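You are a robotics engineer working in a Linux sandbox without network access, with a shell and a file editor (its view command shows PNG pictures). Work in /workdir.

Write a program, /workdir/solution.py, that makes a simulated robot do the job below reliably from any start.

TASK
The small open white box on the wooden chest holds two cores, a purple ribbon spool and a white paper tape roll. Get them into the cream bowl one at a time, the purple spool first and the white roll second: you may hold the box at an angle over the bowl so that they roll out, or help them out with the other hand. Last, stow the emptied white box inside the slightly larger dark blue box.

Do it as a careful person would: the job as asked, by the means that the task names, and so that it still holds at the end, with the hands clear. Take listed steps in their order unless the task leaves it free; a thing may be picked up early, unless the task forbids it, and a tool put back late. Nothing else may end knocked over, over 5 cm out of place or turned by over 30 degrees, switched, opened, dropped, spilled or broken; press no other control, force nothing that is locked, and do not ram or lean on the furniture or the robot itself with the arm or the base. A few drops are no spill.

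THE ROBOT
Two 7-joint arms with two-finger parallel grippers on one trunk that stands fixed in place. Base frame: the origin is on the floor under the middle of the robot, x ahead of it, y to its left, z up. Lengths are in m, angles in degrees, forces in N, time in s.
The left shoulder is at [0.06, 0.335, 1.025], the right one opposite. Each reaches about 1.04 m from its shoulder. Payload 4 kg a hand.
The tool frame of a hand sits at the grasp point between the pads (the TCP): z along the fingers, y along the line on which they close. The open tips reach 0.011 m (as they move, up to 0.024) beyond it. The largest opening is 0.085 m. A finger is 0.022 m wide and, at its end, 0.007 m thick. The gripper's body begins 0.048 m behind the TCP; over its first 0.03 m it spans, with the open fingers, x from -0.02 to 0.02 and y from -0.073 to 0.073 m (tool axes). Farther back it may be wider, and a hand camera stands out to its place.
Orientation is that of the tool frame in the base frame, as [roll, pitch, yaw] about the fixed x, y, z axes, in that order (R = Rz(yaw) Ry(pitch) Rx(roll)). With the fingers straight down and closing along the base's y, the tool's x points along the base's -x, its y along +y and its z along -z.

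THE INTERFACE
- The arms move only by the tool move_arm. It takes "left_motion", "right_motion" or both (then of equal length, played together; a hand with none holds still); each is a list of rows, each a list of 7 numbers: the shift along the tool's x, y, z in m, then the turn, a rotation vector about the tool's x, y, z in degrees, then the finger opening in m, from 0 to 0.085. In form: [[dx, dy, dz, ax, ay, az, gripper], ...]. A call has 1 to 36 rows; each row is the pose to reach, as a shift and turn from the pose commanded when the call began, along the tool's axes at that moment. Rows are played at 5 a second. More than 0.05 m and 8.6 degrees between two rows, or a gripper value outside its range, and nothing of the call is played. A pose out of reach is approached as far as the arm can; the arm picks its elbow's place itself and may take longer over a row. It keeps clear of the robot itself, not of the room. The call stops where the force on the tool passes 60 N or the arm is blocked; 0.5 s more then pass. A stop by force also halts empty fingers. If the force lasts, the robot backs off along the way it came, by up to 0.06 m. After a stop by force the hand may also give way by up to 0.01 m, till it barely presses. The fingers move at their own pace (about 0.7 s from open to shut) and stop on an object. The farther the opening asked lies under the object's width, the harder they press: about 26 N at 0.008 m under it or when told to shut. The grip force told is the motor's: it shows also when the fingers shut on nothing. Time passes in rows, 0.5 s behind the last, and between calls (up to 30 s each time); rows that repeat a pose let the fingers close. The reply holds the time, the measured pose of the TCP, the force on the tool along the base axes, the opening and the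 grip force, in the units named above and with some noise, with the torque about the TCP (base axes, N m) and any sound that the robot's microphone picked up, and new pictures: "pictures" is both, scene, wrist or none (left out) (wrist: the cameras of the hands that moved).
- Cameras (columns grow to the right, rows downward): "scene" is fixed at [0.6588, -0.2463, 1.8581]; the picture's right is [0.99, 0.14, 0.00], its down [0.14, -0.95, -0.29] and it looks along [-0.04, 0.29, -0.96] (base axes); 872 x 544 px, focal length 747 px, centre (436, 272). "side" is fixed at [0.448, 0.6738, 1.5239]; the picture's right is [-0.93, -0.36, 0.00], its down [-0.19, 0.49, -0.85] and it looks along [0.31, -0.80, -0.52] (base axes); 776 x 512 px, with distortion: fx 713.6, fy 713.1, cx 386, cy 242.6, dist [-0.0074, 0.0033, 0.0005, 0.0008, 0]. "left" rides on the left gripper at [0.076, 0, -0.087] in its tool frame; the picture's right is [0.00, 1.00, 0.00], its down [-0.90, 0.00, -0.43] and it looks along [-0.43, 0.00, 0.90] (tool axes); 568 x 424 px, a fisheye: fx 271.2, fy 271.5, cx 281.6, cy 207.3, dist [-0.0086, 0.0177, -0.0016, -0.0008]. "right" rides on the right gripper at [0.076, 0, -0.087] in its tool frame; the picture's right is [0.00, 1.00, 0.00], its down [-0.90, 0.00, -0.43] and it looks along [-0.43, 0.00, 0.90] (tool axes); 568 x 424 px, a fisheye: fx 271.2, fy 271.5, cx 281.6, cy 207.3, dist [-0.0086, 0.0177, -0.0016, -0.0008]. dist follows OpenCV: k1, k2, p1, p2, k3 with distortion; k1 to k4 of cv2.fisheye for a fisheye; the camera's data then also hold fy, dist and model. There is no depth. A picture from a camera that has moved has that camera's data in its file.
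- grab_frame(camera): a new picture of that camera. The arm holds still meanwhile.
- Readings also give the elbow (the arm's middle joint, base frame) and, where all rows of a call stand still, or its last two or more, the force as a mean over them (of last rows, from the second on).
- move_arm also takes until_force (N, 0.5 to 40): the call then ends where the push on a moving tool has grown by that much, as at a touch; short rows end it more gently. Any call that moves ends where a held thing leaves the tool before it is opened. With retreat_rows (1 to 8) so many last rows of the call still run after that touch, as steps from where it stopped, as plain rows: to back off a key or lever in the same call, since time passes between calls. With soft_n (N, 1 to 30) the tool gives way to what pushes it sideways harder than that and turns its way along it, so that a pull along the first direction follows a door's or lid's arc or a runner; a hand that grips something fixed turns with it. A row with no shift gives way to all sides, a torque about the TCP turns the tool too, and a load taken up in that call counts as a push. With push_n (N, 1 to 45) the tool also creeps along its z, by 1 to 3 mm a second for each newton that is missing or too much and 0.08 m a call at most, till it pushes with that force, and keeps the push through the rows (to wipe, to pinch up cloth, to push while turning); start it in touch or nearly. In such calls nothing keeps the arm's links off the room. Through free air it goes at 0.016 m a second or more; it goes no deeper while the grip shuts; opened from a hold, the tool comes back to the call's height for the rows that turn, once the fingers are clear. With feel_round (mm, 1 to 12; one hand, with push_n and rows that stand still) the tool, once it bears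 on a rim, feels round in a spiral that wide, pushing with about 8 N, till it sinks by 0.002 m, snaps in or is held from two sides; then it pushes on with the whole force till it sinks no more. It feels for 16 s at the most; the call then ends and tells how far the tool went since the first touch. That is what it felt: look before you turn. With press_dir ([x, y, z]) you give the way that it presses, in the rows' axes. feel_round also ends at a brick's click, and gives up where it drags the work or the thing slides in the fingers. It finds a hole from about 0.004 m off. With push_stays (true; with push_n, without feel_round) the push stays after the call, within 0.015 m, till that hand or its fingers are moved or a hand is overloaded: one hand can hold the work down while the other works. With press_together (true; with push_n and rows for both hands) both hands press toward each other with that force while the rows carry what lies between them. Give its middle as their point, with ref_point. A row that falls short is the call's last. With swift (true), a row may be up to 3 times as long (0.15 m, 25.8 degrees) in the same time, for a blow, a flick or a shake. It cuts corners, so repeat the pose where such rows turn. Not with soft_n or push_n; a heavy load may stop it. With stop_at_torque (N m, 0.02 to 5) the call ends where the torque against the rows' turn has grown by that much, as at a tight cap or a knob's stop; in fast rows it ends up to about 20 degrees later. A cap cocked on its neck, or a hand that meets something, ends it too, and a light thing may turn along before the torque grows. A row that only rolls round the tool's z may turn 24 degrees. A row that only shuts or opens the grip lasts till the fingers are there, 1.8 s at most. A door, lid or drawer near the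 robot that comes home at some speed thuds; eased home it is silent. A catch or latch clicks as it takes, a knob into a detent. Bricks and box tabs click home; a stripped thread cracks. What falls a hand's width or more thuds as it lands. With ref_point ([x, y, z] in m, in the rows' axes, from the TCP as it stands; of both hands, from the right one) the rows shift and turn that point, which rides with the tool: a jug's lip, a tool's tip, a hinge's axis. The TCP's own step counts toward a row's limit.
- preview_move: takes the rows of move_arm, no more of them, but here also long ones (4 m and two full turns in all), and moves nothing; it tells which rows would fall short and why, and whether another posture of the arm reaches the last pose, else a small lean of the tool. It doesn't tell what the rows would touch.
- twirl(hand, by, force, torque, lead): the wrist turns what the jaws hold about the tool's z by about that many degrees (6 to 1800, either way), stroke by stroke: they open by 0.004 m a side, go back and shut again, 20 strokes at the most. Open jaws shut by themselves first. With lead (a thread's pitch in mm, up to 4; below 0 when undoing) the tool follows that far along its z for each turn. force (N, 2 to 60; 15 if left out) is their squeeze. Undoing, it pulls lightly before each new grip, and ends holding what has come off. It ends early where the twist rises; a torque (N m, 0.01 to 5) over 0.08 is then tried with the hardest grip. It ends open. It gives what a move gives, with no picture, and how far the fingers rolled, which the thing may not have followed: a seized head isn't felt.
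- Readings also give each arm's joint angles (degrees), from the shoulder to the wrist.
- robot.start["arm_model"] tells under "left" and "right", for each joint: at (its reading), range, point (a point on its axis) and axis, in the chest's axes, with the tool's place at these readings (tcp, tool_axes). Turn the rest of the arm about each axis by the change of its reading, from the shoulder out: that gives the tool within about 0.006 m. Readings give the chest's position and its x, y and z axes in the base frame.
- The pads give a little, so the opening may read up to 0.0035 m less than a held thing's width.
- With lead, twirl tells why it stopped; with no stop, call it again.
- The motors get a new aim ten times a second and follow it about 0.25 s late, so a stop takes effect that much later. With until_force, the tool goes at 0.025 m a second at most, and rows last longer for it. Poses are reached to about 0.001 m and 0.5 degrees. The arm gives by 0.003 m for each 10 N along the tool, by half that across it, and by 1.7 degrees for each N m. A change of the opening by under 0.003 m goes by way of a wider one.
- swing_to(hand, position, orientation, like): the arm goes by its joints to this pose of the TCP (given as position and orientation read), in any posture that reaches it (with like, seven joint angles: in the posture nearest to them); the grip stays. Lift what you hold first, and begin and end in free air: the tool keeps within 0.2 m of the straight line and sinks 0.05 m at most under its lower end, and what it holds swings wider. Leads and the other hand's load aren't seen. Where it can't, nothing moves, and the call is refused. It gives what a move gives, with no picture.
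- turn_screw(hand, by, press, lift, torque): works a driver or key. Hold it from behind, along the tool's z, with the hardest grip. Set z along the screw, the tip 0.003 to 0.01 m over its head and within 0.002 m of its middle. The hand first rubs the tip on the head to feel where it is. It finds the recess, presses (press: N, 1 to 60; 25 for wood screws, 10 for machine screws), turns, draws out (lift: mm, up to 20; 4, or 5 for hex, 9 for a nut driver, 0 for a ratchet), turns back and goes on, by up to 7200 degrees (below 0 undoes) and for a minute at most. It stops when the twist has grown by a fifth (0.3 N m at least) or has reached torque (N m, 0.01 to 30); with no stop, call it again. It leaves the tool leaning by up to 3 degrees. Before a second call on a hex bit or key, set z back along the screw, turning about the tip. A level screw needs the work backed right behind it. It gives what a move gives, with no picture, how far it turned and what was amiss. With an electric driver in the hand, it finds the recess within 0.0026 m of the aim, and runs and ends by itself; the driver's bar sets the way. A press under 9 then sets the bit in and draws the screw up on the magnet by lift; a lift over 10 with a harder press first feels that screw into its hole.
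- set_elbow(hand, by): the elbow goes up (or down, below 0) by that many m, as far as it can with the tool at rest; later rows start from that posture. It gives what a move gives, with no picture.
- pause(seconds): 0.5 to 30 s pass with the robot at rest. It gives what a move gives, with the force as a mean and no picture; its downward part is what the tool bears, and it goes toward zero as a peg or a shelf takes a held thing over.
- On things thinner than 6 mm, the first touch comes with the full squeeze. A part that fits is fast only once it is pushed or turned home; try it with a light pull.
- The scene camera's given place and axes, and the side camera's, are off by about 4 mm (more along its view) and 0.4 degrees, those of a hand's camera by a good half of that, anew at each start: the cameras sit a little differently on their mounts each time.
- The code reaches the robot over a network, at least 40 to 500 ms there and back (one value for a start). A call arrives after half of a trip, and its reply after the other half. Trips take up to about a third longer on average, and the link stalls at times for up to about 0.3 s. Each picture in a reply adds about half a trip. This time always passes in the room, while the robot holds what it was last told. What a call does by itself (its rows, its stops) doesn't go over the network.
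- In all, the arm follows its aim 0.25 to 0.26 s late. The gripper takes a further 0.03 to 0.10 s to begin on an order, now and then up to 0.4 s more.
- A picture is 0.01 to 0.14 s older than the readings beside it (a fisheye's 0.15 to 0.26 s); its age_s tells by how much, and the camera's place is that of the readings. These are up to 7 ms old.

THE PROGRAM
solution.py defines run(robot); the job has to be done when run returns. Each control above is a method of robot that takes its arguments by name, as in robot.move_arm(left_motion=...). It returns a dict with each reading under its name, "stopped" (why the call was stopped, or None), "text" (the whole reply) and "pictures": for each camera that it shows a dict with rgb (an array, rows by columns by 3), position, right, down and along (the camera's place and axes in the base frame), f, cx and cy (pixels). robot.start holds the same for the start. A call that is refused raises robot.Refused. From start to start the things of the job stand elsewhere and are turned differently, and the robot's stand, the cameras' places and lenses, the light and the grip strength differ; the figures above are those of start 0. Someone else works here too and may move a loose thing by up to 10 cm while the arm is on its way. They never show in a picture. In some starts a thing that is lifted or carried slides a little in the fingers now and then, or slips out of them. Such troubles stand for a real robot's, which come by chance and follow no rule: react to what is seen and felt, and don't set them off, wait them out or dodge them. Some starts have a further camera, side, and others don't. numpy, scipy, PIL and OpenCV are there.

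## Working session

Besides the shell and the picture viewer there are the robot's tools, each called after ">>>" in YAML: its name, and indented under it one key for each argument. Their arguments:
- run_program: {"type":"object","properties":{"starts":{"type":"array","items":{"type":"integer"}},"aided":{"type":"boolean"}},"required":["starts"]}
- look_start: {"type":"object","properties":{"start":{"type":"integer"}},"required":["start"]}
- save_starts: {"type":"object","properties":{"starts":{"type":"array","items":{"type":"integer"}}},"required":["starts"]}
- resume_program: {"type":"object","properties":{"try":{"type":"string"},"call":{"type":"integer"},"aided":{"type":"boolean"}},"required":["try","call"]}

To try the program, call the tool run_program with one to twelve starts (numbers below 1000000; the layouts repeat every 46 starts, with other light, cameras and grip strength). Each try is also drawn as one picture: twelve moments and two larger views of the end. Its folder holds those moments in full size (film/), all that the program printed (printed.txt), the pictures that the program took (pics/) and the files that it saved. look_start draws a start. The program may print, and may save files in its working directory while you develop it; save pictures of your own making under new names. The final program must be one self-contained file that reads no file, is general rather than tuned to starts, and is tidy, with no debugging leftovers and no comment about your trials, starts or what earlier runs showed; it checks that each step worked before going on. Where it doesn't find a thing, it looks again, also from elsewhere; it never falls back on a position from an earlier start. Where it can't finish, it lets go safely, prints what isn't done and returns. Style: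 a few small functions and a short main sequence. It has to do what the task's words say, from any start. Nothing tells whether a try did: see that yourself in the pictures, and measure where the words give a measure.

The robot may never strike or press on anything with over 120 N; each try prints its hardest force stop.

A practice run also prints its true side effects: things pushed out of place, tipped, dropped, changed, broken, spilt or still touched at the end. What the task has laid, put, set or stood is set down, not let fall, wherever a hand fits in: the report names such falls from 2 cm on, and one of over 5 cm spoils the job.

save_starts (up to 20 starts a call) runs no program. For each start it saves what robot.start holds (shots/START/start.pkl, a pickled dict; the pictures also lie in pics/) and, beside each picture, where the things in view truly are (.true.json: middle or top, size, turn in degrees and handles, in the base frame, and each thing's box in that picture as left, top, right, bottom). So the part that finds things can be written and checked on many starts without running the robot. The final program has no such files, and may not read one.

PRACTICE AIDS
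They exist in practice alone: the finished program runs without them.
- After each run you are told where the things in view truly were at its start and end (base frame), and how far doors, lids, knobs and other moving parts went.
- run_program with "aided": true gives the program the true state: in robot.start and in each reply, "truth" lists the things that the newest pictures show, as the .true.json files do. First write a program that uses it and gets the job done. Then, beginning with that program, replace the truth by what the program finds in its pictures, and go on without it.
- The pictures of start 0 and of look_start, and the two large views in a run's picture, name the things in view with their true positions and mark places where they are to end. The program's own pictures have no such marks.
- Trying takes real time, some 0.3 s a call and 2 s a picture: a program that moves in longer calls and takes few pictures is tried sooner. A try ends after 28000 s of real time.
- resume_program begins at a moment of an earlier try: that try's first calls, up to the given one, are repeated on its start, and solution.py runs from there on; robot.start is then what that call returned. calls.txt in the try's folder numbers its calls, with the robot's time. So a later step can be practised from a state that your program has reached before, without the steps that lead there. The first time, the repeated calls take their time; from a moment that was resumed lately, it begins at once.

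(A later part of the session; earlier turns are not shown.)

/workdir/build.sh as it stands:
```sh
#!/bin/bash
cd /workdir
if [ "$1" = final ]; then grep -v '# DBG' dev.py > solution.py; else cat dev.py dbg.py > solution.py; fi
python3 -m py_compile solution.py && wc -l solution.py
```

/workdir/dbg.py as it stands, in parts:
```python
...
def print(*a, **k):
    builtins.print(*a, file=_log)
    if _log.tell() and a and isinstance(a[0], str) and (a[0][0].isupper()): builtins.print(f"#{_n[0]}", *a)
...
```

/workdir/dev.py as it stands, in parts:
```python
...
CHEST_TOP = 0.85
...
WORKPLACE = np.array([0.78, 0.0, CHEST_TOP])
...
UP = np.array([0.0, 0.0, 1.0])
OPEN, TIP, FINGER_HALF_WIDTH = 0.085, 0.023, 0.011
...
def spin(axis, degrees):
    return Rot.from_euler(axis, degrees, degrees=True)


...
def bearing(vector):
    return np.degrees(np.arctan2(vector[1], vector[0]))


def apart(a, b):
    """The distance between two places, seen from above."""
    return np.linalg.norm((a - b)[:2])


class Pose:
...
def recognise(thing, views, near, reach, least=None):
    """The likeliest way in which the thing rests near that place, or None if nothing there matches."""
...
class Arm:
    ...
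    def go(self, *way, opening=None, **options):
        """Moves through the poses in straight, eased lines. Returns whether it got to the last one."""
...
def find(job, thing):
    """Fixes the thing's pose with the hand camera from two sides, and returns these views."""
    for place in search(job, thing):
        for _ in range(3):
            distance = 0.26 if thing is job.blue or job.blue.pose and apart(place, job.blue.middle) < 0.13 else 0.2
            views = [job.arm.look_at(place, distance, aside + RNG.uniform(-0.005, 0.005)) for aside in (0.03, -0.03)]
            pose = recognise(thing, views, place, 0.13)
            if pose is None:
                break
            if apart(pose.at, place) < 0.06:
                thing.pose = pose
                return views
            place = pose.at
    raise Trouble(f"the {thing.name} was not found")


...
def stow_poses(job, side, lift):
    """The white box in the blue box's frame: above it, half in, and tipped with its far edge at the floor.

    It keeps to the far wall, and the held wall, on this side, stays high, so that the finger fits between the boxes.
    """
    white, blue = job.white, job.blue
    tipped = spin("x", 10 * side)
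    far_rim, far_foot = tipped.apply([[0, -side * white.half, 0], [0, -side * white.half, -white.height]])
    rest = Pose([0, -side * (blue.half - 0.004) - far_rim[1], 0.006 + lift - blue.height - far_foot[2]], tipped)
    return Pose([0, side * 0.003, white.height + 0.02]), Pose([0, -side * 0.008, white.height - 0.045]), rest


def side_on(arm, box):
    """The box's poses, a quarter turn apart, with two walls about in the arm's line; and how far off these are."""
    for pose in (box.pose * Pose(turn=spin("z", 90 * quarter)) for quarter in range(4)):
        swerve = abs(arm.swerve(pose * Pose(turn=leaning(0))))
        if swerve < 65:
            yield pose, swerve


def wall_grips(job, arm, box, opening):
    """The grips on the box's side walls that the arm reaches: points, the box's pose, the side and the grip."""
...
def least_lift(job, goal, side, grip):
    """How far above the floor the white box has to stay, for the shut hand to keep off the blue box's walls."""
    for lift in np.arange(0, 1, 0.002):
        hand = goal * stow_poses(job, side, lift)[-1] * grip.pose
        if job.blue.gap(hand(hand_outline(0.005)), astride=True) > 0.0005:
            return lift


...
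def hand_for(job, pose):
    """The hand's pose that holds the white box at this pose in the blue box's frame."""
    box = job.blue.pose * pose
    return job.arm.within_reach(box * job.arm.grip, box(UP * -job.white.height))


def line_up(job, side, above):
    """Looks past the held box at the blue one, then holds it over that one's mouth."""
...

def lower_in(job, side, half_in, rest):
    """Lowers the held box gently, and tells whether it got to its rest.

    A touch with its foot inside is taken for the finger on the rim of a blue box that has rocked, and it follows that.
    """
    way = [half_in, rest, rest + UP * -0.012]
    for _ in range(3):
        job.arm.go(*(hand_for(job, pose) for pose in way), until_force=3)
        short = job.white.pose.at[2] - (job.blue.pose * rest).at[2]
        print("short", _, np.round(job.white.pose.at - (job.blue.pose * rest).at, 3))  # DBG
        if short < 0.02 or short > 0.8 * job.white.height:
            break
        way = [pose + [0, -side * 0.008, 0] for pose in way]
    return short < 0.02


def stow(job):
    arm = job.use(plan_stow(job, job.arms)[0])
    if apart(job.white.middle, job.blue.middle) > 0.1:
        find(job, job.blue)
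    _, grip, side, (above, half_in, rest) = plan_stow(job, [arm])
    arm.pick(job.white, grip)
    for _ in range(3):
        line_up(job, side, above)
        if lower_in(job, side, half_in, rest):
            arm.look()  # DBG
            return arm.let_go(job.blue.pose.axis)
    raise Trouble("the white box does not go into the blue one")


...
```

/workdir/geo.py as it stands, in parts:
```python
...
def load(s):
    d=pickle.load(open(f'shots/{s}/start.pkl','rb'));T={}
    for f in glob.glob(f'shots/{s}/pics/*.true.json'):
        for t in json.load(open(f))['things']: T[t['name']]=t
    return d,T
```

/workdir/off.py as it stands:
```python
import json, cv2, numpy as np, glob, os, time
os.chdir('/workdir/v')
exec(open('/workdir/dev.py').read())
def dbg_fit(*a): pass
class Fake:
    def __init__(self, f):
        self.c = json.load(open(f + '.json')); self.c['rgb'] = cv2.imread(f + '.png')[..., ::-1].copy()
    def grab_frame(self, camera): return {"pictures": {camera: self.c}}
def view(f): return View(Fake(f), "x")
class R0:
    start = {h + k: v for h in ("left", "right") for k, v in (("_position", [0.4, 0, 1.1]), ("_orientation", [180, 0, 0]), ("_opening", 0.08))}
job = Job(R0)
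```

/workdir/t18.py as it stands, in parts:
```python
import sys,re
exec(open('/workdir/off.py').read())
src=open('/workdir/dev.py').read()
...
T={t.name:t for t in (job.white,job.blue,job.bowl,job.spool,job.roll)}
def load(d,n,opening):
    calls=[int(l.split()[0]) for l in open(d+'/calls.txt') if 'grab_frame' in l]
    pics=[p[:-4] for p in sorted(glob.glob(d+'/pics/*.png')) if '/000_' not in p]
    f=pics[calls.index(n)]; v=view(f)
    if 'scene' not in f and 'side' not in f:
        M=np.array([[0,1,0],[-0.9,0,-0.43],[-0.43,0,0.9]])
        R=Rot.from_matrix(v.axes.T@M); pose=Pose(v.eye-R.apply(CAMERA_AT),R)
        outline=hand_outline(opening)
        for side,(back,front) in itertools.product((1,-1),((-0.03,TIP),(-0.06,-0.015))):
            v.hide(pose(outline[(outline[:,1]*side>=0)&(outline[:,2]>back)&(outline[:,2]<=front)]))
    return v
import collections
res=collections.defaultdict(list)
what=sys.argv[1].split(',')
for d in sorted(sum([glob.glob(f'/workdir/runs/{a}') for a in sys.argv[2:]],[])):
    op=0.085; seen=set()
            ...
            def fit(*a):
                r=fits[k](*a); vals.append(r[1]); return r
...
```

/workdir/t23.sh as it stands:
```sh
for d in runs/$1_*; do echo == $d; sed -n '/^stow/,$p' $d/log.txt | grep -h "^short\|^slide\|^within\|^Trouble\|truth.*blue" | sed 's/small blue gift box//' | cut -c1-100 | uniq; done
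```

```bash
cd /workdir && cat > t25.py <<'E'
import sys,re
exec(open('/workdir/off.py').read())
src=open('/workdir/t18.py').read()
exec(src[src.index('def load('):src.index('import collections')])
def show(tag,views,near,reach):
    out=[]
    for rest,rise,tilt,yaw in job.blue.rests:
        p,val=fit(job.blue,views,rest+[near[0],near[1],CHEST_TOP],(reach,reach,rise,tilt,tilt,yaw))
        out.append('%.2f %s t%.0f'%(val,p(UP*-0.0535).round(3),p.tilt))
    print(tag,*out,sep='  |  ',flush=True)
for d,pairs,singles in (('033_start132',[(182,(0.9,0.04)),(188,(0.9,0.04)),(209,(0.62,0.3)),(228,(0.62,0.3)),(247,(0.62,0.3))],[184,189,195,201]),
                        ('033_start270',[(131,(0.9,0.04)),(173,(0.9,0.04))],[138,164,200,208])):
    d='/workdir/runs/'+d
    for n,near in pairs:
        try: show(f'{d[-3:]} {n}',[load(d,k,0.085) for k in (n-2,n)],near,0.13)
        except Exception as e: print(n,e)
    for n in singles: show(f'{d[-3:]} wide {n}',[load(d,n,0.085)],WORKPLACE,0.38)
for s in sorted(glob.glob('/workdir/shots/*'),key=lambda x:int(x.split('/')[-1])):
    for cam in ('scene','side'):
        for f in glob.glob(s+f'/pics/*{cam}.png'):
            t=json.load(open(f[:-4]+'.true.json')); t=t if isinstance(t,list) else t.get('things',t)
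            b=[x for x in t if 'blue gift' in x['name']]
            if not b: continue
            p=recognise(job.blue,[view(f[:-4])],WORKPLACE,0.38)
            e=None if p is None else round(1000*apart(p(UP*-0.0535),np.array(b[0]['centre'])))
            print(s.split('/')[-1],cam,e,end='; ',flush=True)
E
python3 t25.py
```

```text
132 182  |  0.53 [0.915 0.03  0.923] t21  |  0.63 [0.912 0.029 0.927] t25
132 188  |  0.50 [0.913 0.032 0.922] t20  |  0.66 [0.912 0.028 0.928] t25
132 209  |  0.40 [0.467 0.471 0.924] t9  |  0.38 [0.468 0.458 0.931] t17
132 228  |  0.38 [0.469 0.46  0.936] t10  |  0.41 [0.468 0.481 0.918] t18
132 247  |  0.39 [0.468 0.461 0.929] t14  |  0.36 [0.469 0.455 0.936] t14
132 wide 184  |  0.52 [0.907 0.032 0.915] t16  |  0.51 [0.902 0.039 0.932] t1
132 wide 189  |  0.53 [0.913 0.038 0.929] t19  |  0.69 [0.913 0.042 0.944] t26
132 wide 195  |  0.48 [0.911 0.037 0.921] t16  |  0.51 [0.457 0.369 0.956] t34
132 wide 201  |  0.51 [0.91  0.024 0.933] t19  |  0.72 [0.911 0.027 0.926] t25
270 131  |  0.37 [0.906 0.039 0.917] t17  |  0.67 [0.908 0.035 0.936] t32
270 173  |  0.41 [0.907 0.038 0.919] t19  |  0.65 [0.908 0.035 0.935] t32
270 wide 138  |  0.47 [0.908 0.038 0.921] t18  |  0.53 [0.895 0.044 0.944] t24
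270 wide 164  |  0.58 [0.913 0.033 0.938] t17  |  0.77 [0.913 0.031 0.941] t31
270 wide 200  |  0.48 [0.936 0.053 0.93 ] t21  |  0.58 [0.909 0.04  0.947] t31
270 wide 208  |  0.40 [0.673 0.101 0.911] t13  |  0.58 [0.9   0.029 0.94 ] t33
0 scene 12; 0 side 12; 1 scene 9; 1 side 3; 2 scene 5; 2 side 11; 3 scene 14; 3 side 2; 4 scene 9; 4 side 4; 5 scene 7; 5 side 6; 6 scene 2; 6 side 5; 7 scene 4; 7 side 3; 8 scene 3; 8 side 7; 9 scene 7; 9 side 5; 10 scene 8; 10 side 8; 11 scene 4; 11 side 5; 12 scene 12; 12 side 3; 13 scene 6; 13 side 5; 14 scene 12; 14 side 285; 15 scene 3; 15 side 1; 16 scene 4; 16 side 8; 17 scene 19; 17 side 8; 18 scene 8; 18 side 5; 19 scene 6; 19 side 2; 20 scene 4; 20 side 6; 21 scene 8; 21 side 4; 22 scene 6; 22 side 1; 23 scene 2; 23 side 8; 24 scene 7; 24 side 7; 25 scene 5; 25 side 3; 26 scene 9; 26 side 8; 27 scene 4; 27 side 2; 28 scene 4; 28 side 2; 29 scene 12; 29 side 6; 30 scene 7; 30 side 3; 31 scene 2; 31 side 7; 32 scene 10; 32 side 15; 33 scene 6; 33 side 7; 34 scene 7; 34 side 6; 35 scene 9; 35 side 7; 
```

```bash
cd /workdir && ./build.sh dbg
```

```text
875 solution.py
```

>>> run_program:
  starts: [132,270,362,408,454,500]
  aided: true

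```text
start 132: the program ran to its end; ended at 273 s after 112 calls; force stops 0; side effects: blue box was pushed out of place; picture: runs/034_start132/film.png
truly, at the start (base frame, m): purple ribbon spool middle [0.667, 0.127, 0.88], turned 180.0 degrees; scrap bowl middle [0.64, -0.09, 0.888], turned 180.0 degrees; white tape roll middle [0.618, 0.078, 0.872], turned 180.0 degrees; small white gift box middle [0.64, 0.1, 0.894], turned 180.0 degrees; small blue gift box middle [0.905, 0.041, 0.927], turned 111.0 degrees; red wrapping cloth middle [0.705, -0.352, 0.863], its own corners [[0.544, -0.185, 0.862], [0.54, -0.49, 0.866], [0.846, -0.507, 0.864], [0.852, -0.202, 0.863]], 100% lying open; felted pressing board middle [0.703, -0.35, 0.856], turned -90.0 degrees; heat press power key middle [0.618, 0.3, 0.88], slid to -0.0 (shut 0.0, open 0.002)
truly, at the end (base frame, m): purple ribbon spool middle [0.658, -0.109, 0.88], turned 132.0 degrees; scrap bowl middle [0.639, -0.09, 0.888], turned -180.0 degrees; white tape roll middle [0.618, -0.076, 0.872], turned 171.0 degrees; small white gift box middle [0.909, 0.045, 0.905], turned -160.0 degrees; small blue gift box middle [0.918, 0.041, 0.911], turned 108.0 degrees; heat press power key middle [0.618, 0.3, 0.88], slid to -0.0 (shut 0.0, open 0.002); red wrapping cloth middle [0.705, -0.352, 0.863], its own corners [[0.544, -0.185, 0.862], [0.54, -0.49, 0.866], [0.846, -0.507, 0.864], [0.852, -0.202, 0.863]], 100% lying open; felted pressing board middle [0.703, -0.35, 0.856], turned -90.0 degrees
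truly, parts that move: heat press power key slides from 0 (shut) to 2 (open) mm: -0 at the start, -0 to -0 on the way, -0 at the end; top paper chest drawer slides from 0 (shut) to 453 (open) mm: 0 at the start, 0 to 0 on the way, 0 at the end; heat press lid turns from 0 (shut) to 55 (open) degrees: 54.9 at the start, 54.9 to 54.9 on the way, 54.9 at the end; second paper chest drawer slides from 0 (shut) to 453 (open) mm: 0 at the start, 0 to 0 on the way, 0 at the end
#73 Trouble: the blue box is no longer where it was
#112 Done.

start 270: the program ran to its end; ended at 271 s after 112 calls; force stops 0; side effects: blue box was pushed out of place; picture: runs/034_start270/film.png
truly, at the start (base frame, m): purple ribbon spool middle [0.667, 0.127, 0.88], turned 180.0 degrees; scrap bowl middle [0.64, -0.09, 0.888], turned 180.0 degrees; white tape roll middle [0.618, 0.078, 0.872], turned 180.0 degrees; small white gift box middle [0.64, 0.1, 0.894], turned 180.0 degrees; small blue gift box middle [0.905, 0.041, 0.927], turned 111.0 degrees; red wrapping cloth middle [0.705, -0.352, 0.863], its own corners [[0.544, -0.185, 0.862], [0.54, -0.49, 0.866], [0.846, -0.507, 0.864], [0.852, -0.202, 0.863]], 100% lying open; felted pressing board middle [0.703, -0.35, 0.856], turned -90.0 degrees
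truly, at the end (base frame, m): purple ribbon spool middle [0.656, -0.106, 0.88], turned -151.0 degrees; scrap bowl middle [0.634, -0.089, 0.888], turned 180.0 degrees; white tape roll middle [0.61, -0.085, 0.872], turned -116.0 degrees; small white gift box middle [0.92, 0.039, 0.908], turned -156.0 degrees; small blue gift box middle [0.921, 0.036, 0.914], turned 109.0 degrees; heat press power key middle [0.618, 0.3, 0.88], slid to -0.0 (shut 0.0, open 0.002); red wrapping cloth middle [0.705, -0.352, 0.863], its own corners [[0.544, -0.185, 0.862], [0.54, -0.49, 0.866], [0.846, -0.507, 0.864], [0.852, -0.202, 0.863]], 100% lying open; felted pressing board middle [0.703, -0.35, 0.856], turned -90.0 degrees
truly, parts that move: heat press power key slides from 0 (shut) to 2 (open) mm: -0 at the start, -0 to -0 on the way, -0 at the end; top paper chest drawer slides from 0 (shut) to 453 (open) mm: 0 at the start, 0 to 0 on the way, 0 at the end; heat press lid turns from 0 (shut) to 55 (open) degrees: 54.9 at the start, 54.9 to 54.9 on the way, 54.9 at the end; second paper chest drawer slides from 0 (shut) to 453 (open) mm: 0 at the start, 0 to 0 on the way, 0 at the end
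#73 Trouble: the blue box is no longer where it was
#112 Done.

start 362: the program ran to its end; ended at 194 s after 85 calls; force stops 0; side effects: none; picture: runs/034_start362/film.png
truly, at the start (base frame, m): purple ribbon spool middle [0.667, 0.127, 0.88], turned 180.0 degrees; scrap bowl middle [0.64, -0.09, 0.888], turned -180.0 degrees; white tape roll middle [0.618, 0.078, 0.872], turned 180.0 degrees; small white gift box middle [0.64, 0.1, 0.894], turned 180.0 degrees; small blue gift box middle [0.905, 0.041, 0.927], turned 111.0 degrees; red wrapping cloth middle [0.705, -0.352, 0.863], its own corners [[0.544, -0.185, 0.862], [0.54, -0.489, 0.866], [0.847, -0.506, 0.864], [0.852, -0.202, 0.863]], 100% lying open; felted pressing board middle [0.703, -0.35, 0.856], turned -90.0 degrees
truly, at the end (base frame, m): purple ribbon spool middle [0.656, -0.106, 0.88], turned 133.0 degrees; scrap bowl middle [0.634, -0.089, 0.888], turned 180.0 degrees; white tape roll middle [0.609, -0.085, 0.872], turned -162.0 degrees; small white gift box middle [0.906, 0.04, 0.912], turned -154.0 degrees; small blue gift box middle [0.914, 0.037, 0.919], turned 114.0 degrees; heat press power key middle [0.617, 0.3, 0.88], slid to -0.0 (shut 0.0, open 0.002); red wrapping cloth middle [0.705, -0.352, 0.863], its own corners [[0.544, -0.185, 0.862], [0.54, -0.489, 0.866], [0.847, -0.506, 0.864], [0.852, -0.202, 0.863]], 100% lying open; felted pressing board middle [0.703, -0.35, 0.856], turned -90.0 degrees
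truly, parts that move: heat press power key slides from 0 (shut) to 2 (open) mm: -0 at the start, -0 to -0 on the way, -0 at the end; top paper chest drawer slides from 0 (shut) to 453 (open) mm: 0 at the start, 0 to 0 on the way, 0 at the end; heat press lid turns from 0 (shut) to 55 (open) degrees: 54.9 at the start, 54.9 to 54.9 on the way, 54.9 at the end; second paper chest drawer slides from 0 (shut) to 453 (open) mm: 0 at the start, 0 to 0 on the way, 0 at the end
#85 Done.

start 408: the program ran to its end; ended at 260 s after 112 calls; force stops 0; side effects: blue box was pushed out of place; picture: runs/034_start408/film.png
truly, at the start (base frame, m): purple ribbon spool middle [0.667, 0.127, 0.88], turned 180.0 degrees; scrap bowl middle [0.64, -0.09, 0.888], turned -180.0 degrees; white tape roll middle [0.618, 0.078, 0.872], turned 180.0 degrees; small white gift box middle [0.64, 0.1, 0.894], turned 180.0 degrees; small blue gift box middle [0.905, 0.041, 0.927], turned 111.0 degrees; heat press power key middle [0.617, 0.3, 0.88], slid to -0.0 (shut 0.0, open 0.002)
truly, at the end (base frame, m): purple ribbon spool middle [0.658, -0.106, 0.88], turned -126.0 degrees; scrap bowl middle [0.636, -0.089, 0.888], turned 180.0 degrees; white tape roll middle [0.611, -0.084, 0.872], turned 152.0 degrees; small white gift box middle [0.919, 0.037, 0.91], turned -160.0 degrees; small blue gift box middle [0.923, 0.033, 0.916], turned 107.0 degrees; heat press power key middle [0.617, 0.3, 0.88], slid to -0.0 (shut 0.0, open 0.002); red wrapping cloth middle [0.705, -0.352, 0.863], its own corners [[0.544, -0.185, 0.862], [0.54, -0.489, 0.866], [0.847, -0.506, 0.864], [0.852, -0.202, 0.863]], 100% lying open; felted pressing board middle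 [0.703, -0.35, 0.856], turned -90.0 degrees
truly, parts that move: heat press power key slides from 0 (shut) to 2 (open) mm: -0 at the start, -0 to -0 on the way, -0 at the end; top paper chest drawer slides from 0 (shut) to 453 (open) mm: 0 at the start, 0 to 0 on the way, 0 at the end; heat press lid turns from 0 (shut) to 55 (open) degrees: 54.9 at the start, 54.9 to 54.9 on the way, 54.9 at the end; second paper chest drawer slides from 0 (shut) to 453 (open) mm: 0 at the start, 0 to 0 on the way, 0 at the end
#73 Trouble: the blue box is no longer where it was
#112 Done.

start 454: the program ran to its end; ended at 260 s after 112 calls; force stops 0; side effects: none; picture: runs/034_start454/film.png
truly, at the start (base frame, m): purple ribbon spool middle [0.667, 0.127, 0.88], turned 180.0 degrees; scrap bowl middle [0.64, -0.09, 0.888], turned 180.0 degrees; white tape roll middle [0.618, 0.078, 0.872], turned 180.0 degrees; small white gift box middle [0.64, 0.1, 0.894], turned 180.0 degrees; small blue gift box middle [0.905, 0.041, 0.927], turned 111.0 degrees; heat press power key middle [0.618, 0.3, 0.88], slid to -0.0 (shut 0.0, open 0.002)
truly, at the end (base frame, m): purple ribbon spool middle [0.659, -0.103, 0.88], turned -123.0 degrees; scrap bowl middle [0.636, -0.089, 0.888], turned 180.0 degrees; white tape roll middle [0.612, -0.085, 0.872], turned -168.0 degrees; small white gift box middle [0.918, 0.038, 0.912], turned -157.0 degrees; small blue gift box middle [0.917, 0.034, 0.918], turned 109.0 degrees; heat press power key middle [0.618, 0.3, 0.88], slid to -0.0 (shut 0.0, open 0.002); red wrapping cloth middle [0.705, -0.352, 0.863], its own corners [[0.544, -0.185, 0.862], [0.54, -0.49, 0.866], [0.846, -0.507, 0.864],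 [0.852, -0.202, 0.863]], 100% lying open; felted pressing board middle [0.703, -0.35, 0.856], turned -90.0 degrees
truly, parts that move: heat press power key slides from 0 (shut) to 2 (open) mm: -0 at the start, -0 to -0 on the way, -0 at the end; top paper chest drawer slides from 0 (shut) to 453 (open) mm: 0 at the start, 0 to 0 on the way, 0 at the end; heat press lid turns from 0 (shut) to 55 (open) degrees: 54.9 at the start, 54.9 to 54.9 on the way, 54.9 at the end; second paper chest drawer slides from 0 (shut) to 453 (open) mm: 0 at the start, 0 to 0 on the way, 0 at the end
#73 Trouble: the blue box is no longer where it was
#112 Done.

start 500: the program ran to its end; ended at 223 s after 96 calls; force stops 0; side effects: none; picture: runs/034_start500/film.png
truly, at the start (base frame, m): purple ribbon spool middle [0.667, 0.127, 0.88], turned 180.0 degrees; scrap bowl middle [0.64, -0.09, 0.888], turned 180.0 degrees; white tape roll middle [0.618, 0.078, 0.872], turned 180.0 degrees; small white gift box middle [0.64, 0.1, 0.894], turned 180.0 degrees; small blue gift box middle [0.905, 0.041, 0.927], turned 111.0 degrees; heat press power key middle [0.618, 0.3, 0.88], slid to -0.0 (shut 0.0, open 0.002)
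truly, at the end (base frame, m): purple ribbon spool middle [0.664, -0.105, 0.88], turned -143.0 degrees; scrap bowl middle [0.64, -0.09, 0.888], turned 180.0 degrees; white tape roll middle [0.622, -0.074, 0.872], turned 167.0 degrees; small white gift box middle [0.905, 0.04, 0.91], turned -155.0 degrees; small blue gift box middle [0.915, 0.036, 0.917], turned 115.0 degrees; heat press power key middle [0.618, 0.3, 0.88], slid to -0.0 (shut 0.0, open 0.002); red wrapping cloth middle [0.705, -0.352, 0.863], its own corners [[0.544, -0.185, 0.862], [0.54, -0.49, 0.866], [0.846, -0.507, 0.864], [0.852, -0.202, 0.863]], 100% lying open; felted pressing board middle [0.703, -0.35, 0.856], turned -90.0 degrees
truly, parts that move: heat press power key slides from 0 (shut) to 2 (open) mm: -0 at the start, -0 to -0 on the way, -0 at the end; top paper chest drawer slides from 0 (shut) to 453 (open) mm: 0 at the start, 0 to 0 on the way, 0 at the end; heat press lid turns from 0 (shut) to 55 (open) degrees: 54.9 at the start, 54.9 to 54.9 on the way, 54.9 at the end; second paper chest drawer slides from 0 (shut) to 453 (open) mm: 0 at the start, 0 to 0 on the way, 0 at the end
#96 Done.
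```

```bash
cd /workdir && bash t23.sh 034 | cut -c1-110; bash t23.sh 029 | awk '/== runs\/029_start(132|178|86)/{p=1} /== runs\/029_start(8[2-57-9]|9)/{p=0} p' | cut -c1-110 | head -60
```

```text
== runs/034_start132
    truth#68  [0.912, 0.034, 0.92] 111.0 14
short 0 [-0.011  0.029  0.062]
    truth#69  [0.915, 0.034, 0.917] 113.0 12
short 1 [-0.004  0.008  0.035]
    truth#70  [0.916, 0.03, 0.914] 112.0 9
short 2 [-0.001 -0.007  0.02 ]
Trouble: the blue box is no longer where it was
    truth#96  [0.923, 0.032, 0.912] 110.0 8
short 0 [ 0.    -0.002 -0.009]
    truth#99  [0.918, 0.041, 0.912] 108.0 7
within [-0.007  0.007 -0.013] 1.3
within [-0.008  0.007 -0.012] 2.6
== runs/034_start270
    truth#68  [0.91, 0.033, 0.92] 110.0 14
short 0 [-0.009  0.027  0.058]
short 1 [-0.004  0.006  0.036]
    truth#70  [0.917, 0.029, 0.914] 111.0 9
short 2 [ 0.001 -0.007  0.021]
Trouble: the blue box is no longer where it was
short 0 [-0.    -0.002 -0.001]
    truth#98  [0.922, 0.035, 0.914] 110.0 9
within [ 0.001  0.004 -0.012] 1.5
within [-0.     0.004 -0.009] 2.1
== runs/034_start362
    truth#68  [0.913, 0.031, 0.92] 112.0 13
short 0 [-0.01   0.023  0.059]
    truth#69  [0.912, 0.036, 0.921] 113.0 17
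short 1 [-0.003 -0.     0.014]
within [-0.006  0.007 -0.011] 0.8
within [-0.006  0.007 -0.01 ] 1.4
== runs/034_start408
    truth#68  [0.909, 0.032, 0.92] 109.0 14
short 0 [-0.011  0.027  0.058]
    truth#69  [0.914, 0.036, 0.921] 112.0 16
short 1 [-0.004  0.006  0.026]
    truth#70  [0.922, 0.028, 0.915] 110.0 10
short 2 [ 0.001 -0.002  0.035]
    truth#71  [0.923, 0.032, 0.92] 108.0 14
Trouble: the blue box is no longer where it was
    truth#96  [0.924, 0.029, 0.914] 107.0 10
short 0 [ 0.002 -0.003 -0.013]
within [-0.006  0.003 -0.005] 2.6
within [-0.007  0.003 -0.005] 2.4
== runs/034_start454
    truth#68  [0.91, 0.031, 0.919] 110.0 13
short 0 [-0.01   0.025  0.056]
    truth#69  [0.915, 0.037, 0.922] 112.0 17
short 1 [-0.003  0.006  0.023]
    truth#70  [0.919, 0.026, 0.915] 110.0 10
short 2 [-0.001 -0.004  0.032]
    truth#71  [0.915, 0.03, 0.92] 108.0 15
Trouble: the blue box is no longer where it was
short 0 [ 0.001 -0.001 -0.001]
    truth#98  [0.917, 0.033, 0.917] 108.0 12
within [ 0.002  0.004 -0.009] 1.5
within [ 0.002  0.002 -0.001] 4.7
== runs/034_start500
    truth#79  [0.91, 0.032, 0.92] 111.0 13
short 0 [-0.01   0.026  0.057]
short 1 [-0.002 -0.002  0.011]
within [-0.008  0.008 -0.013] 1.1
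within [-0.007  0.008 -0.013] 0.9
== runs/029_start132
    truth#68  [0.91, 0.033, 0.921] 110.0 15
short [-0.012  0.029  0.061]
    truth#69  [0.91, 0.039, 0.926] 113.0 22
    truth#75  [0.916, 0.034, 0.92] 112.0 15
short [-0.006  0.011  0.026]
    truth#76  [0.92, 0.034, 0.927] 109.0 22
    truth#82  [0.922, 0.031, 0.921] 108.0 17
short [-0.006  0.01   0.023]
Trouble: the white box does not go into the blue one
    truth#83  [0.932, 0.032, 0.927] 105.0 22
    truth#105  [0.935, 0.028, 0.919] 103.0 14
short [-0.004  0.009  0.023]
    truth#106  [0.934, 0.032, 0.925] 103.0 20
    truth#112  [0.936, 0.028, 0.919] 102.0 14
short [-0.004  0.01   0.025]
    truth#113  [0.941, 0.031, 0.924] 102.0 19
    truth#119  [0.939, 0.027, 0.919] 100.0 14
short [-0.004  0.011  0.023]
Trouble: the white box does not go into the blue one
    truth#120  [0.942, 0.03, 0.924] 99.0 19
    truth#142  [0.942, 0.027, 0.918] 98.0 13
short [-0.002  0.009  0.029]
    truth#143  [0.948, 0.033, 0.922] 100.0 17
    truth#149  [0.951, 0.028, 0.917] 98.0 12
short [-0.003  0.009  0.03 ]
    truth#150  [0.95, 0.03, 0.921] 97.0 16
    truth#156  [0.95, 0.029, 0.916] 97.0 11
short [-0.005  0.024  0.062]
Trouble: the white box does not go into the blue one
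    truth#179  [0.957, 0.027, 0.913] 94.0 9
short [ 0.001 -0.001 -0.006]
    truth#182  [0.961, 0.038, 0.975] 96.0 7
    truth#183  [0.899, 0.06, 1.036] 74.0 9
    truth#185  [0.88, 0.023, 1.019] 70.0 11
    truth#187  [0.909, 0.122, 0.909] 53.0 5
Trouble: the left arm did not get to its goal: stopped in row 7 (left hand): the arm was blocked; th
within [ 0.003  0.003 -0.023] 7.4
within [-0.003  0.006 -0.016] 6.7
slide left 58 [ 0.015 -0.07  -0.023] 12.7
    truth#224  [0.906, 0.118, 0.909] 52.0 4
    truth#225  [0.908, 0.045, 0.909] 21.0 3
within [-0.01   0.009 -0.012] 1.1
== runs/029_start178
    truth#68  [0.912, 0.032, 0.921] 111.0 15
short [-0.01   0.027  0.058]
    truth#69  [0.91, 0.039, 0.927] 114.0 22
    truth#75  [0.915, 0.036, 0.923] 114.0 18
short [-0.005  0.009  0.02 ]
    truth#76  [0.909, 0.038, 0.928] 115.0 25
    truth#82  [0.916, 0.033, 0.92] 113.0 15
short [-0.006  0.009  0.022]
Trouble: the white box does not go into the blue one
    truth#83  [0.923, 0.033, 0.927] 109.0 23
    truth#105  [0.929, 0.029, 0.919] 107.0 14
short [-0.003  0.007  0.017]
    truth#107  [0.928, 0.033, 0.922] 108.0 17
within [-0.002  0.006 -0.005] 7.5
within [-0.003  0.006 -0.011] 0.9
== runs/029_start86
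```

```bash
cd /workdir && cat t22.py; cat > t26.py <<'E'
exec(open('/workdir/off.py').read())
job.white.pose = Pose([0.64,0.1,0.937]); job.bowl.pose = Pose([0.64,-0.09,0.926])
turn=spin('z',21)*spin('x',-23); job.blue.pose = Pose(np.array([0.905,0.041,0.927])+turn.apply(UP*0.0535), turn)
res={}
for arm in job.arms:
    grips = wall_grips(job, arm, job.white, 0.024)
    for (points, start, side, grip), (goal, swerve) in itertools.product(grips, side_on(arm, job.blue)):
        spare, _, last = (arm.spare(goal * pose * grip.pose) for pose in stow_poses(job, side, 0))
        if min(spare + 0.03, last) > 0:
            lift = least_lift(job, goal, side, grip)
            points += 150 * min(spare, 0.012) - 250 * lift - swerve / 80
            k=(arm.hand,round(bearing(goal.turn.apply([1,0,0]))),side)
            if k not in res or points>res[k][0]: res[k]=(round(points,1),'lean',round(180-grip.pose.tilt),grip.pose(UP*TIP).round(3),'lift',lift,'spare',round(spare,3),round(last,3),'swerve',round(swerve),'slope',goal.turn.apply([0,1,0])[2].round(2))
for k in res: print(k,res[k])
E
python3 t26.py
```

```text
exec(open('/workdir/off.py').read())
job.white.pose=Pose([0.64,0.1,0.937]); job.bowl.pose=Pose([0.64,-0.09,0.926])
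ax=np.array([-0.14,0.36,0.92]); ax/=np.linalg.norm(ax)
r=np.cross(UP,ax); R=Rot.from_rotvec(r/np.linalg.norm(r)*np.arccos(ax[2]))*spin('z',21)
for arms in (job.arms,job.arms[:1],job.arms[1:]):
    job.blue.pose=Pose([0.897,0.06,0.976],R); plan_stow(job,arms)
('left', 21, 1) (np.float64(17.1), 'lean', 28, array([ 0.   ,  0.057, -0.027]), 'lift', np.float64(0.0), 'spare', np.float64(0.031), np.float64(0.0), 'swerve', 39, 'slope', np.float64(-0.39))
('left', 21, -1) (np.float64(15.0), 'lean', 49, array([ 0.01 , -0.057, -0.024]), 'lift', np.float64(0.0), 'spare', np.float64(0.012), np.float64(0.047), 'swerve', 39, 'slope', np.float64(-0.39))
('left', -69, -1) (np.float64(14.8), 'lean', 49, array([ 0.01 , -0.057, -0.024]), 'lift', np.float64(0.0), 'spare', np.float64(0.049), np.float64(0.003), 'swerve', 51, 'slope', np.float64(0.0))
('right', 21, 1) (np.float64(10.3), 'lean', 55, array([ 0.02 ,  0.057, -0.023]), 'lift', np.float64(0.002), 'spare', np.float64(-0.011), np.float64(0.027), 'swerve', 4, 'slope', np.float64(-0.39))
('right', 21, -1) (np.float64(12.4), 'lean', 55, array([ 0.02 , -0.057, -0.023]), 'lift', np.float64(0.002), 'spare', np.float64(0.003), np.float64(0.031), 'swerve', 4, 'slope', np.float64(-0.39))
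```

```bash
cd /workdir && python3 - <<'E'
s=open('dev.py').read()
def rep(a,b):
    global s
    assert s.count(a)==1,a
    s=s.replace(a,b)
rep('''    return Pose([0, side * 0.003, white.height + 0.02]), Pose([0, -side * 0.008, white.height - 0.045]), rest
''','''    half_in = Pose([0, rest.at[1] + side * 0.002, white.height - 0.035], tipped)
    return Pose([0, -side * 0.003, white.height + 0.02]), half_in, rest
''')
open('dev.py','w').write(s)
E
./build.sh dbg
```

```text
876 solution.py
```

>>> run_program:
  starts: [132,270,408,454]
  aided: true

```text
start 132: the program ran to its end; ended at 333 s after 139 calls; force stops 0; side effects: blue box was pushed out of place; picture: runs/035_start132/film.png
truly, at the start (base frame, m): purple ribbon spool middle [0.667, 0.127, 0.88], turned 180.0 degrees; scrap bowl middle [0.64, -0.09, 0.888], turned 180.0 degrees; white tape roll middle [0.618, 0.078, 0.872], turned 180.0 degrees; small white gift box middle [0.64, 0.1, 0.894], turned 180.0 degrees; small blue gift box middle [0.905, 0.041, 0.927], turned 111.0 degrees; red wrapping cloth middle [0.705, -0.352, 0.863], its own corners [[0.544, -0.185, 0.862], [0.54, -0.49, 0.866], [0.846, -0.507, 0.864], [0.852, -0.202, 0.863]], 100% lying open; felted pressing board middle [0.703, -0.35, 0.856], turned -90.0 degrees; heat press power key middle [0.618, 0.3, 0.88], slid to -0.0 (shut 0.0, open 0.002)
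truly, at the end (base frame, m): purple ribbon spool middle [0.664, -0.111, 0.88], turned 139.0 degrees; scrap bowl middle [0.64, -0.09, 0.888], turned 180.0 degrees; white tape roll middle [0.619, -0.078, 0.872], turned 167.0 degrees; small white gift box middle [0.901, 0.044, 0.935], turned -161.0 degrees; small blue gift box middle [0.913, 0.039, 0.916], turned 109.0 degrees; heat press power key middle [0.618, 0.3, 0.88], slid to -0.0 (shut 0.0, open 0.002); red wrapping cloth middle [0.705, -0.352, 0.863], its own corners [[0.544, -0.185, 0.862], [0.54, -0.49, 0.866], [0.846, -0.507, 0.864], [0.852, -0.202, 0.863]], 100% lying open; felted pressing board middle [0.703, -0.35, 0.856], turned -90.0 degrees
truly, parts that move: heat press power key slides from 0 (shut) to 2 (open) mm: -0 at the start, -0 to -0 on the way, -0 at the end; top paper chest drawer slides from 0 (shut) to 453 (open) mm: 0 at the start, 0 to 0 on the way, 0 at the end; heat press lid turns from 0 (shut) to 55 (open) degrees: 54.9 at the start, 54.9 to 55 on the way, 55 at the end; second paper chest drawer slides from 0 (shut) to 453 (open) mm: 0 at the start, 0 to 0 on the way, 0 at the end
#73 Trouble: the blue box is no longer where it was
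#89 Trouble: the fingers did not close on the white box
#102 Trouble: the fingers met something on their way to the white box
#139 Done.

start 270: the program ran to its end; ended at 319 s after 138 calls; force stops 0; side effects: blue box was pushed out of place; picture: runs/035_start270/film.png
truly, at the start (base frame, m): purple ribbon spool middle [0.667, 0.127, 0.88], turned 180.0 degrees; scrap bowl middle [0.64, -0.09, 0.888], turned 180.0 degrees; white tape roll middle [0.618, 0.078, 0.872], turned 180.0 degrees; small white gift box middle [0.64, 0.1, 0.894], turned 180.0 degrees; small blue gift box middle [0.905, 0.041, 0.927], turned 111.0 degrees; red wrapping cloth middle [0.705, -0.352, 0.863], its own corners [[0.544, -0.185, 0.862], [0.54, -0.49, 0.866], [0.846, -0.507, 0.864], [0.852, -0.202, 0.863]], 100% lying open; felted pressing board middle [0.703, -0.35, 0.856], turned -90.0 degrees
truly, at the end (base frame, m): purple ribbon spool middle [0.662, -0.106, 0.88], turned -153.0 degrees; scrap bowl middle [0.639, -0.089, 0.888], turned -180.0 degrees; white tape roll middle [0.619, -0.074, 0.872], turned -145.0 degrees; small white gift box middle [0.88, 0.033, 0.932], turned -166.0 degrees; small blue gift box middle [0.889, 0.03, 0.911], turned 103.0 degrees; heat press power key middle [0.618, 0.3, 0.88], slid to -0.0 (shut 0.0, open 0.002); red wrapping cloth middle [0.705, -0.352, 0.863], its own corners [[0.544, -0.185, 0.862], [0.54, -0.49, 0.866], [0.846, -0.507, 0.864], [0.852, -0.202, 0.863]], 100% lying open; felted pressing board middle [0.703, -0.35, 0.856], turned -90.0 degrees
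truly, parts that move: heat press power key slides from 0 (shut) to 2 (open) mm: -0 at the start, -0 to -0 on the way, -0 at the end; top paper chest drawer slides from 0 (shut) to 453 (open) mm: 0 at the start, 0 to 0 on the way, 0 at the end; heat press lid turns from 0 (shut) to 55 (open) degrees: 54.9 at the start, 54.9 to 54.9 on the way, 54.9 at the end; second paper chest drawer slides from 0 (shut) to 453 (open) mm: 0 at the start, 0 to 0 on the way, 0 at the end
#138 Done.

start 408: the program ran to its end; ended at 667 s after 309 calls; force stops 0; side effects: blue box was pushed out of place; blue box was dropped, not set down; picture: runs/035_start408/film.png
truly, at the start (base frame, m): purple ribbon spool middle [0.667, 0.127, 0.88], turned 180.0 degrees; scrap bowl middle [0.64, -0.09, 0.888], turned -180.0 degrees; white tape roll middle [0.618, 0.078, 0.872], turned 180.0 degrees; small white gift box middle [0.64, 0.1, 0.894], turned 180.0 degrees; small blue gift box middle [0.905, 0.041, 0.927], turned 111.0 degrees; heat press power key middle [0.617, 0.3, 0.88], slid to -0.0 (shut 0.0, open 0.002)
truly, at the end (base frame, m): purple ribbon spool middle [0.657, -0.106, 0.88], turned -146.0 degrees; scrap bowl middle [0.634, -0.089, 0.888], turned 179.0 degrees; white tape roll middle [0.61, -0.085, 0.872], turned -170.0 degrees; small white gift box middle [0.83, 0.227, 0.916], turned 146.0 degrees; small blue gift box middle [0.974, 0.114, 0.909], turned 67.0 degrees; heat press power key middle [0.617, 0.3, 0.88], slid to -0.0 (shut 0.0, open 0.002); red wrapping cloth middle [0.702, -0.351, 0.863], its own corners [[0.541, -0.185, 0.863], [0.538, -0.489, 0.866], [0.845, -0.505, 0.864], [0.848, -0.201, 0.863]], 100% lying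 open; felted pressing board middle [0.7, -0.349, 0.856], turned -90.0 degrees
truly, parts that move: heat press power key slides from 0 (shut) to 2 (open) mm: -0 at the start, -0 to -0 on the way, -0 at the end; top paper chest drawer slides from 0 (shut) to 453 (open) mm: 0 at the start, 0 to 0 on the way, 0 at the end; heat press lid turns from 0 (shut) to 55 (open) degrees: 54.9 at the start, 54.9 to 55 on the way, 55 at the end; second paper chest drawer slides from 0 (shut) to 453 (open) mm: 0 at the start, 0 to 0 on the way, 0 at the end; iron heat dial turns from 0 (shut) to 270 (open) degrees: 0 at the start, 0 to 0 on the way, 0 at the end
#128 Trouble: the white box does not go into the blue one
#139 Trouble: the fingers met something on their way to the white box
#145 Trouble: the white box is no longer where it was
#172 Trouble: the white box was not found
#199 Trouble: the white box was not found
#234 Trouble: the white box was not found
#269 Trouble: the white box was not found
#304 Trouble: the white box was not found
#309 Not done: stow the white box in the blue one; leave the blue box in its place

start 454: the program ran to its end; ended at 199 s after 86 calls; force stops 0; side effects: blue box was pushed out of place; picture: runs/035_start454/film.png
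truly, at the start (base frame, m): purple ribbon spool middle [0.667, 0.127, 0.88], turned 180.0 degrees; scrap bowl middle [0.64, -0.09, 0.888], turned 180.0 degrees; white tape roll middle [0.618, 0.078, 0.872], turned 180.0 degrees; small white gift box middle [0.64, 0.1, 0.894], turned 180.0 degrees; small blue gift box middle [0.905, 0.041, 0.927], turned 111.0 degrees; heat press power key middle [0.618, 0.3, 0.88], slid to -0.0 (shut 0.0, open 0.002)
truly, at the end (base frame, m): purple ribbon spool middle [0.659, -0.103, 0.88], turned -123.0 degrees; scrap bowl middle [0.636, -0.089, 0.888], turned -180.0 degrees; white tape roll middle [0.611, -0.085, 0.872], turned -118.0 degrees; small white gift box middle [0.908, 0.042, 0.909], turned -156.0 degrees; small blue gift box middle [0.913, 0.037, 0.915], turned 111.0 degrees; heat press power key middle [0.618, 0.3, 0.88], slid to -0.0 (shut 0.0, open 0.002); red wrapping cloth middle [0.705, -0.352, 0.863], its own corners [[0.544, -0.185, 0.862], [0.54, -0.49, 0.866], [0.846, -0.507, 0.864], [0.852, -0.202, 0.863]], 100% lying open; felted pressing board middle [0.703, -0.35, 0.856], turned -90.0 degrees
truly, parts that move: heat press power key slides from 0 (shut) to 2 (open) mm: -0 at the start, -0 to -0 on the way, -0 at the end; top paper chest drawer slides from 0 (shut) to 453 (open) mm: 0 at the start, 0 to 0 on the way, 0 at the end; heat press lid turns from 0 (shut) to 55 (open) degrees: 54.9 at the start, 54.9 to 54.9 on the way, 54.9 at the end; second paper chest drawer slides from 0 (shut) to 453 (open) mm: 0 at the start, 0 to 0 on the way, 0 at the end
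#86 Done.
```

```bash
cd /workdir && bash t23.sh 035 | cut -c1-110
```

```text
== runs/035_start132
    truth#68  [0.91, 0.037, 0.922] 111.0 17
short 0 [-0.012  0.029  0.067]
    truth#69  [0.917, 0.034, 0.916] 112.0 11
short 1 [-0.005  0.008  0.029]
    truth#70  [0.912, 0.03, 0.914] 110.0 8
short 2 [-0.006  0.001  0.034]
    truth#71  [0.907, 0.031, 0.916] 110.0 11
Trouble: the blue box is no longer where it was
Trouble: the fingers did not close on the white box
Trouble: the fingers met something on their way to the white box
    truth#122  [0.913, 0.032, 0.915] 109.0 8
short 0 [-0.003  0.005  0.033]
    truth#123  [0.914, 0.039, 0.917] 109.0 12
short 1 [-0.002  0.008  0.004]
within [-0.012  0.009  0.015] 6.3
within [-0.01   0.009  0.015] 5.9
== runs/035_start270
    truth#68  [0.91, 0.036, 0.923] 111.0 17
short 0 [-0.01   0.027  0.067]
    truth#69  [0.915, 0.033, 0.916] 111.0 9
short 1 [-0.006  0.008  0.043]
    truth#70  [0.911, 0.034, 0.915] 111.0 7
short 2 [-0.005  0.006  0.045]
    truth#71  [0.903, 0.037, 0.914] 110.0 9
    truth#77  [0.906, 0.034, 0.913] 111.0 6
short 0 [-0.009  0.018  0.043]
short 1 [-0.006  0.011  0.043]
short 2 [-0.004  0.004  0.043]
    truth#80  [0.894, 0.032, 0.912] 110.0 8
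    truth#86  [0.898, 0.027, 0.91] 109.0 5
short 0 [-0.003  0.008  0.018]
    truth#89  [0.889, 0.029, 0.91] 105.0 6
within [-0.017  0.003  0.038] 11.1
    truth#104  [0.894, 0.027, 0.911] 105.0 5
short 0 [-0.002  0.004  0.016]
within [-0.007 -0.005  0.022] 10.1
    truth#122  [0.892, 0.029, 0.911] 104.0 5
short 0 [-0.002  0.002  0.012]
within [-0.009 -0.008  0.019] 13.1
within [-0.009 -0.006  0.011] 12.2
== runs/035_start408
    truth#68  [0.908, 0.038, 0.923] 111.0 18
short 0 [-0.013  0.029  0.07 ]
    truth#69  [0.908, 0.042, 0.928] 113.0 24
    truth#75  [0.911, 0.036, 0.922] 113.0 16
short 0 [-0.015  0.029  0.075]
    truth#76  [0.911, 0.039, 0.931] 111.0 28
    truth#82  [0.914, 0.036, 0.925] 110.0 21
short 0 [ 0.    -0.003 -0.005]
    truth#85  [0.91, 0.053, 0.979] 111.0 15
    truth#86  [0.872, 0.075, 1.041] 73.0 14
    truth#88  [0.85, 0.026, 1.041] 69.0 14
    truth#90  [0.965, 0.124, 0.912] 67.0 8
    truth#106  [0.959, 0.12, 0.911] 68.0 6
    truth#107  [0.964, 0.128, 0.911] 68.0 6
    truth#108  [0.97, 0.116, 0.913] 67.0 6
    truth#114  [0.976, 0.116, 0.908] 68.0 4
short 0 [0.003 0.01  0.088]
short 0 [0.004 0.009 0.084]
short 0 [0.002 0.009 0.083]
Trouble: the white box does not go into the blue one
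within [-0.042 -0.007  0.002] 14.0
    truth#137  [0.97, 0.113, 0.909] 67.0 5
Trouble: the fingers met something on their way to the white box
within [ 0.007 -0.008 -0.021] 28.1
    truth#144  [0.973, 0.113, 0.909] 68.0 4
Trouble: the white box is no longer where it was
Trouble: the white box was not found
== runs/035_start454
    truth#68  [0.909, 0.038, 0.922] 111.0 17
short 0 [-0.013  0.029  0.069]
    truth#69  [0.914, 0.036, 0.919] 111.0 12
short 1 [-0.006  0.017  0.061]
    truth#70  [0.914, 0.035, 0.914] 111.0 9
short 2 [-0.001 -0.006  0.018]
within [-0.003  0.004  0.   ] 2.0
within [-0.007  0.005 -0.003] 2.3
```

```bash
cd /workdir && python3 - <<'E'
s=open('dev.py').read()
def rep(a,b):
    global s
    assert s.count(a)==1,a
    s=s.replace(a,b)
rep('''    half_in = Pose([0, rest.at[1] + side * 0.002, white.height - 0.035], tipped)
    return Pose([0, -side * 0.003, white.height + 0.02]), half_in, rest
''','''    return Pose([0, side * 0.003, white.height + 0.02]), Pose([0, -side * 0.008, white.height - 0.045]), rest
''')
a=s.index('def lower_in('); b=s.index('def stow(job)')
s=s[:a]+s[b:]
rep('''    for _ in range(3):
        line_up(job, side, above)
        if lower_in(job, side, half_in, rest):
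''','''    for leeway in (0.02, 0.03, 0.03):
        line_up(job, side, above)
        arm.go(*(hand_for(job, pose) for pose in (half_in, rest, rest + UP * -0.012)), until_force=3)
        print("short", np.round(job.white.pose.at - (job.blue.pose * rest).at, 3))  # DBG
        if job.white.pose.at[2] < (job.blue.pose * rest).at[2] + leeway:
''')
open('dev.py','w').write(s)
E
./build.sh dbg
```

```text
861 solution.py
```

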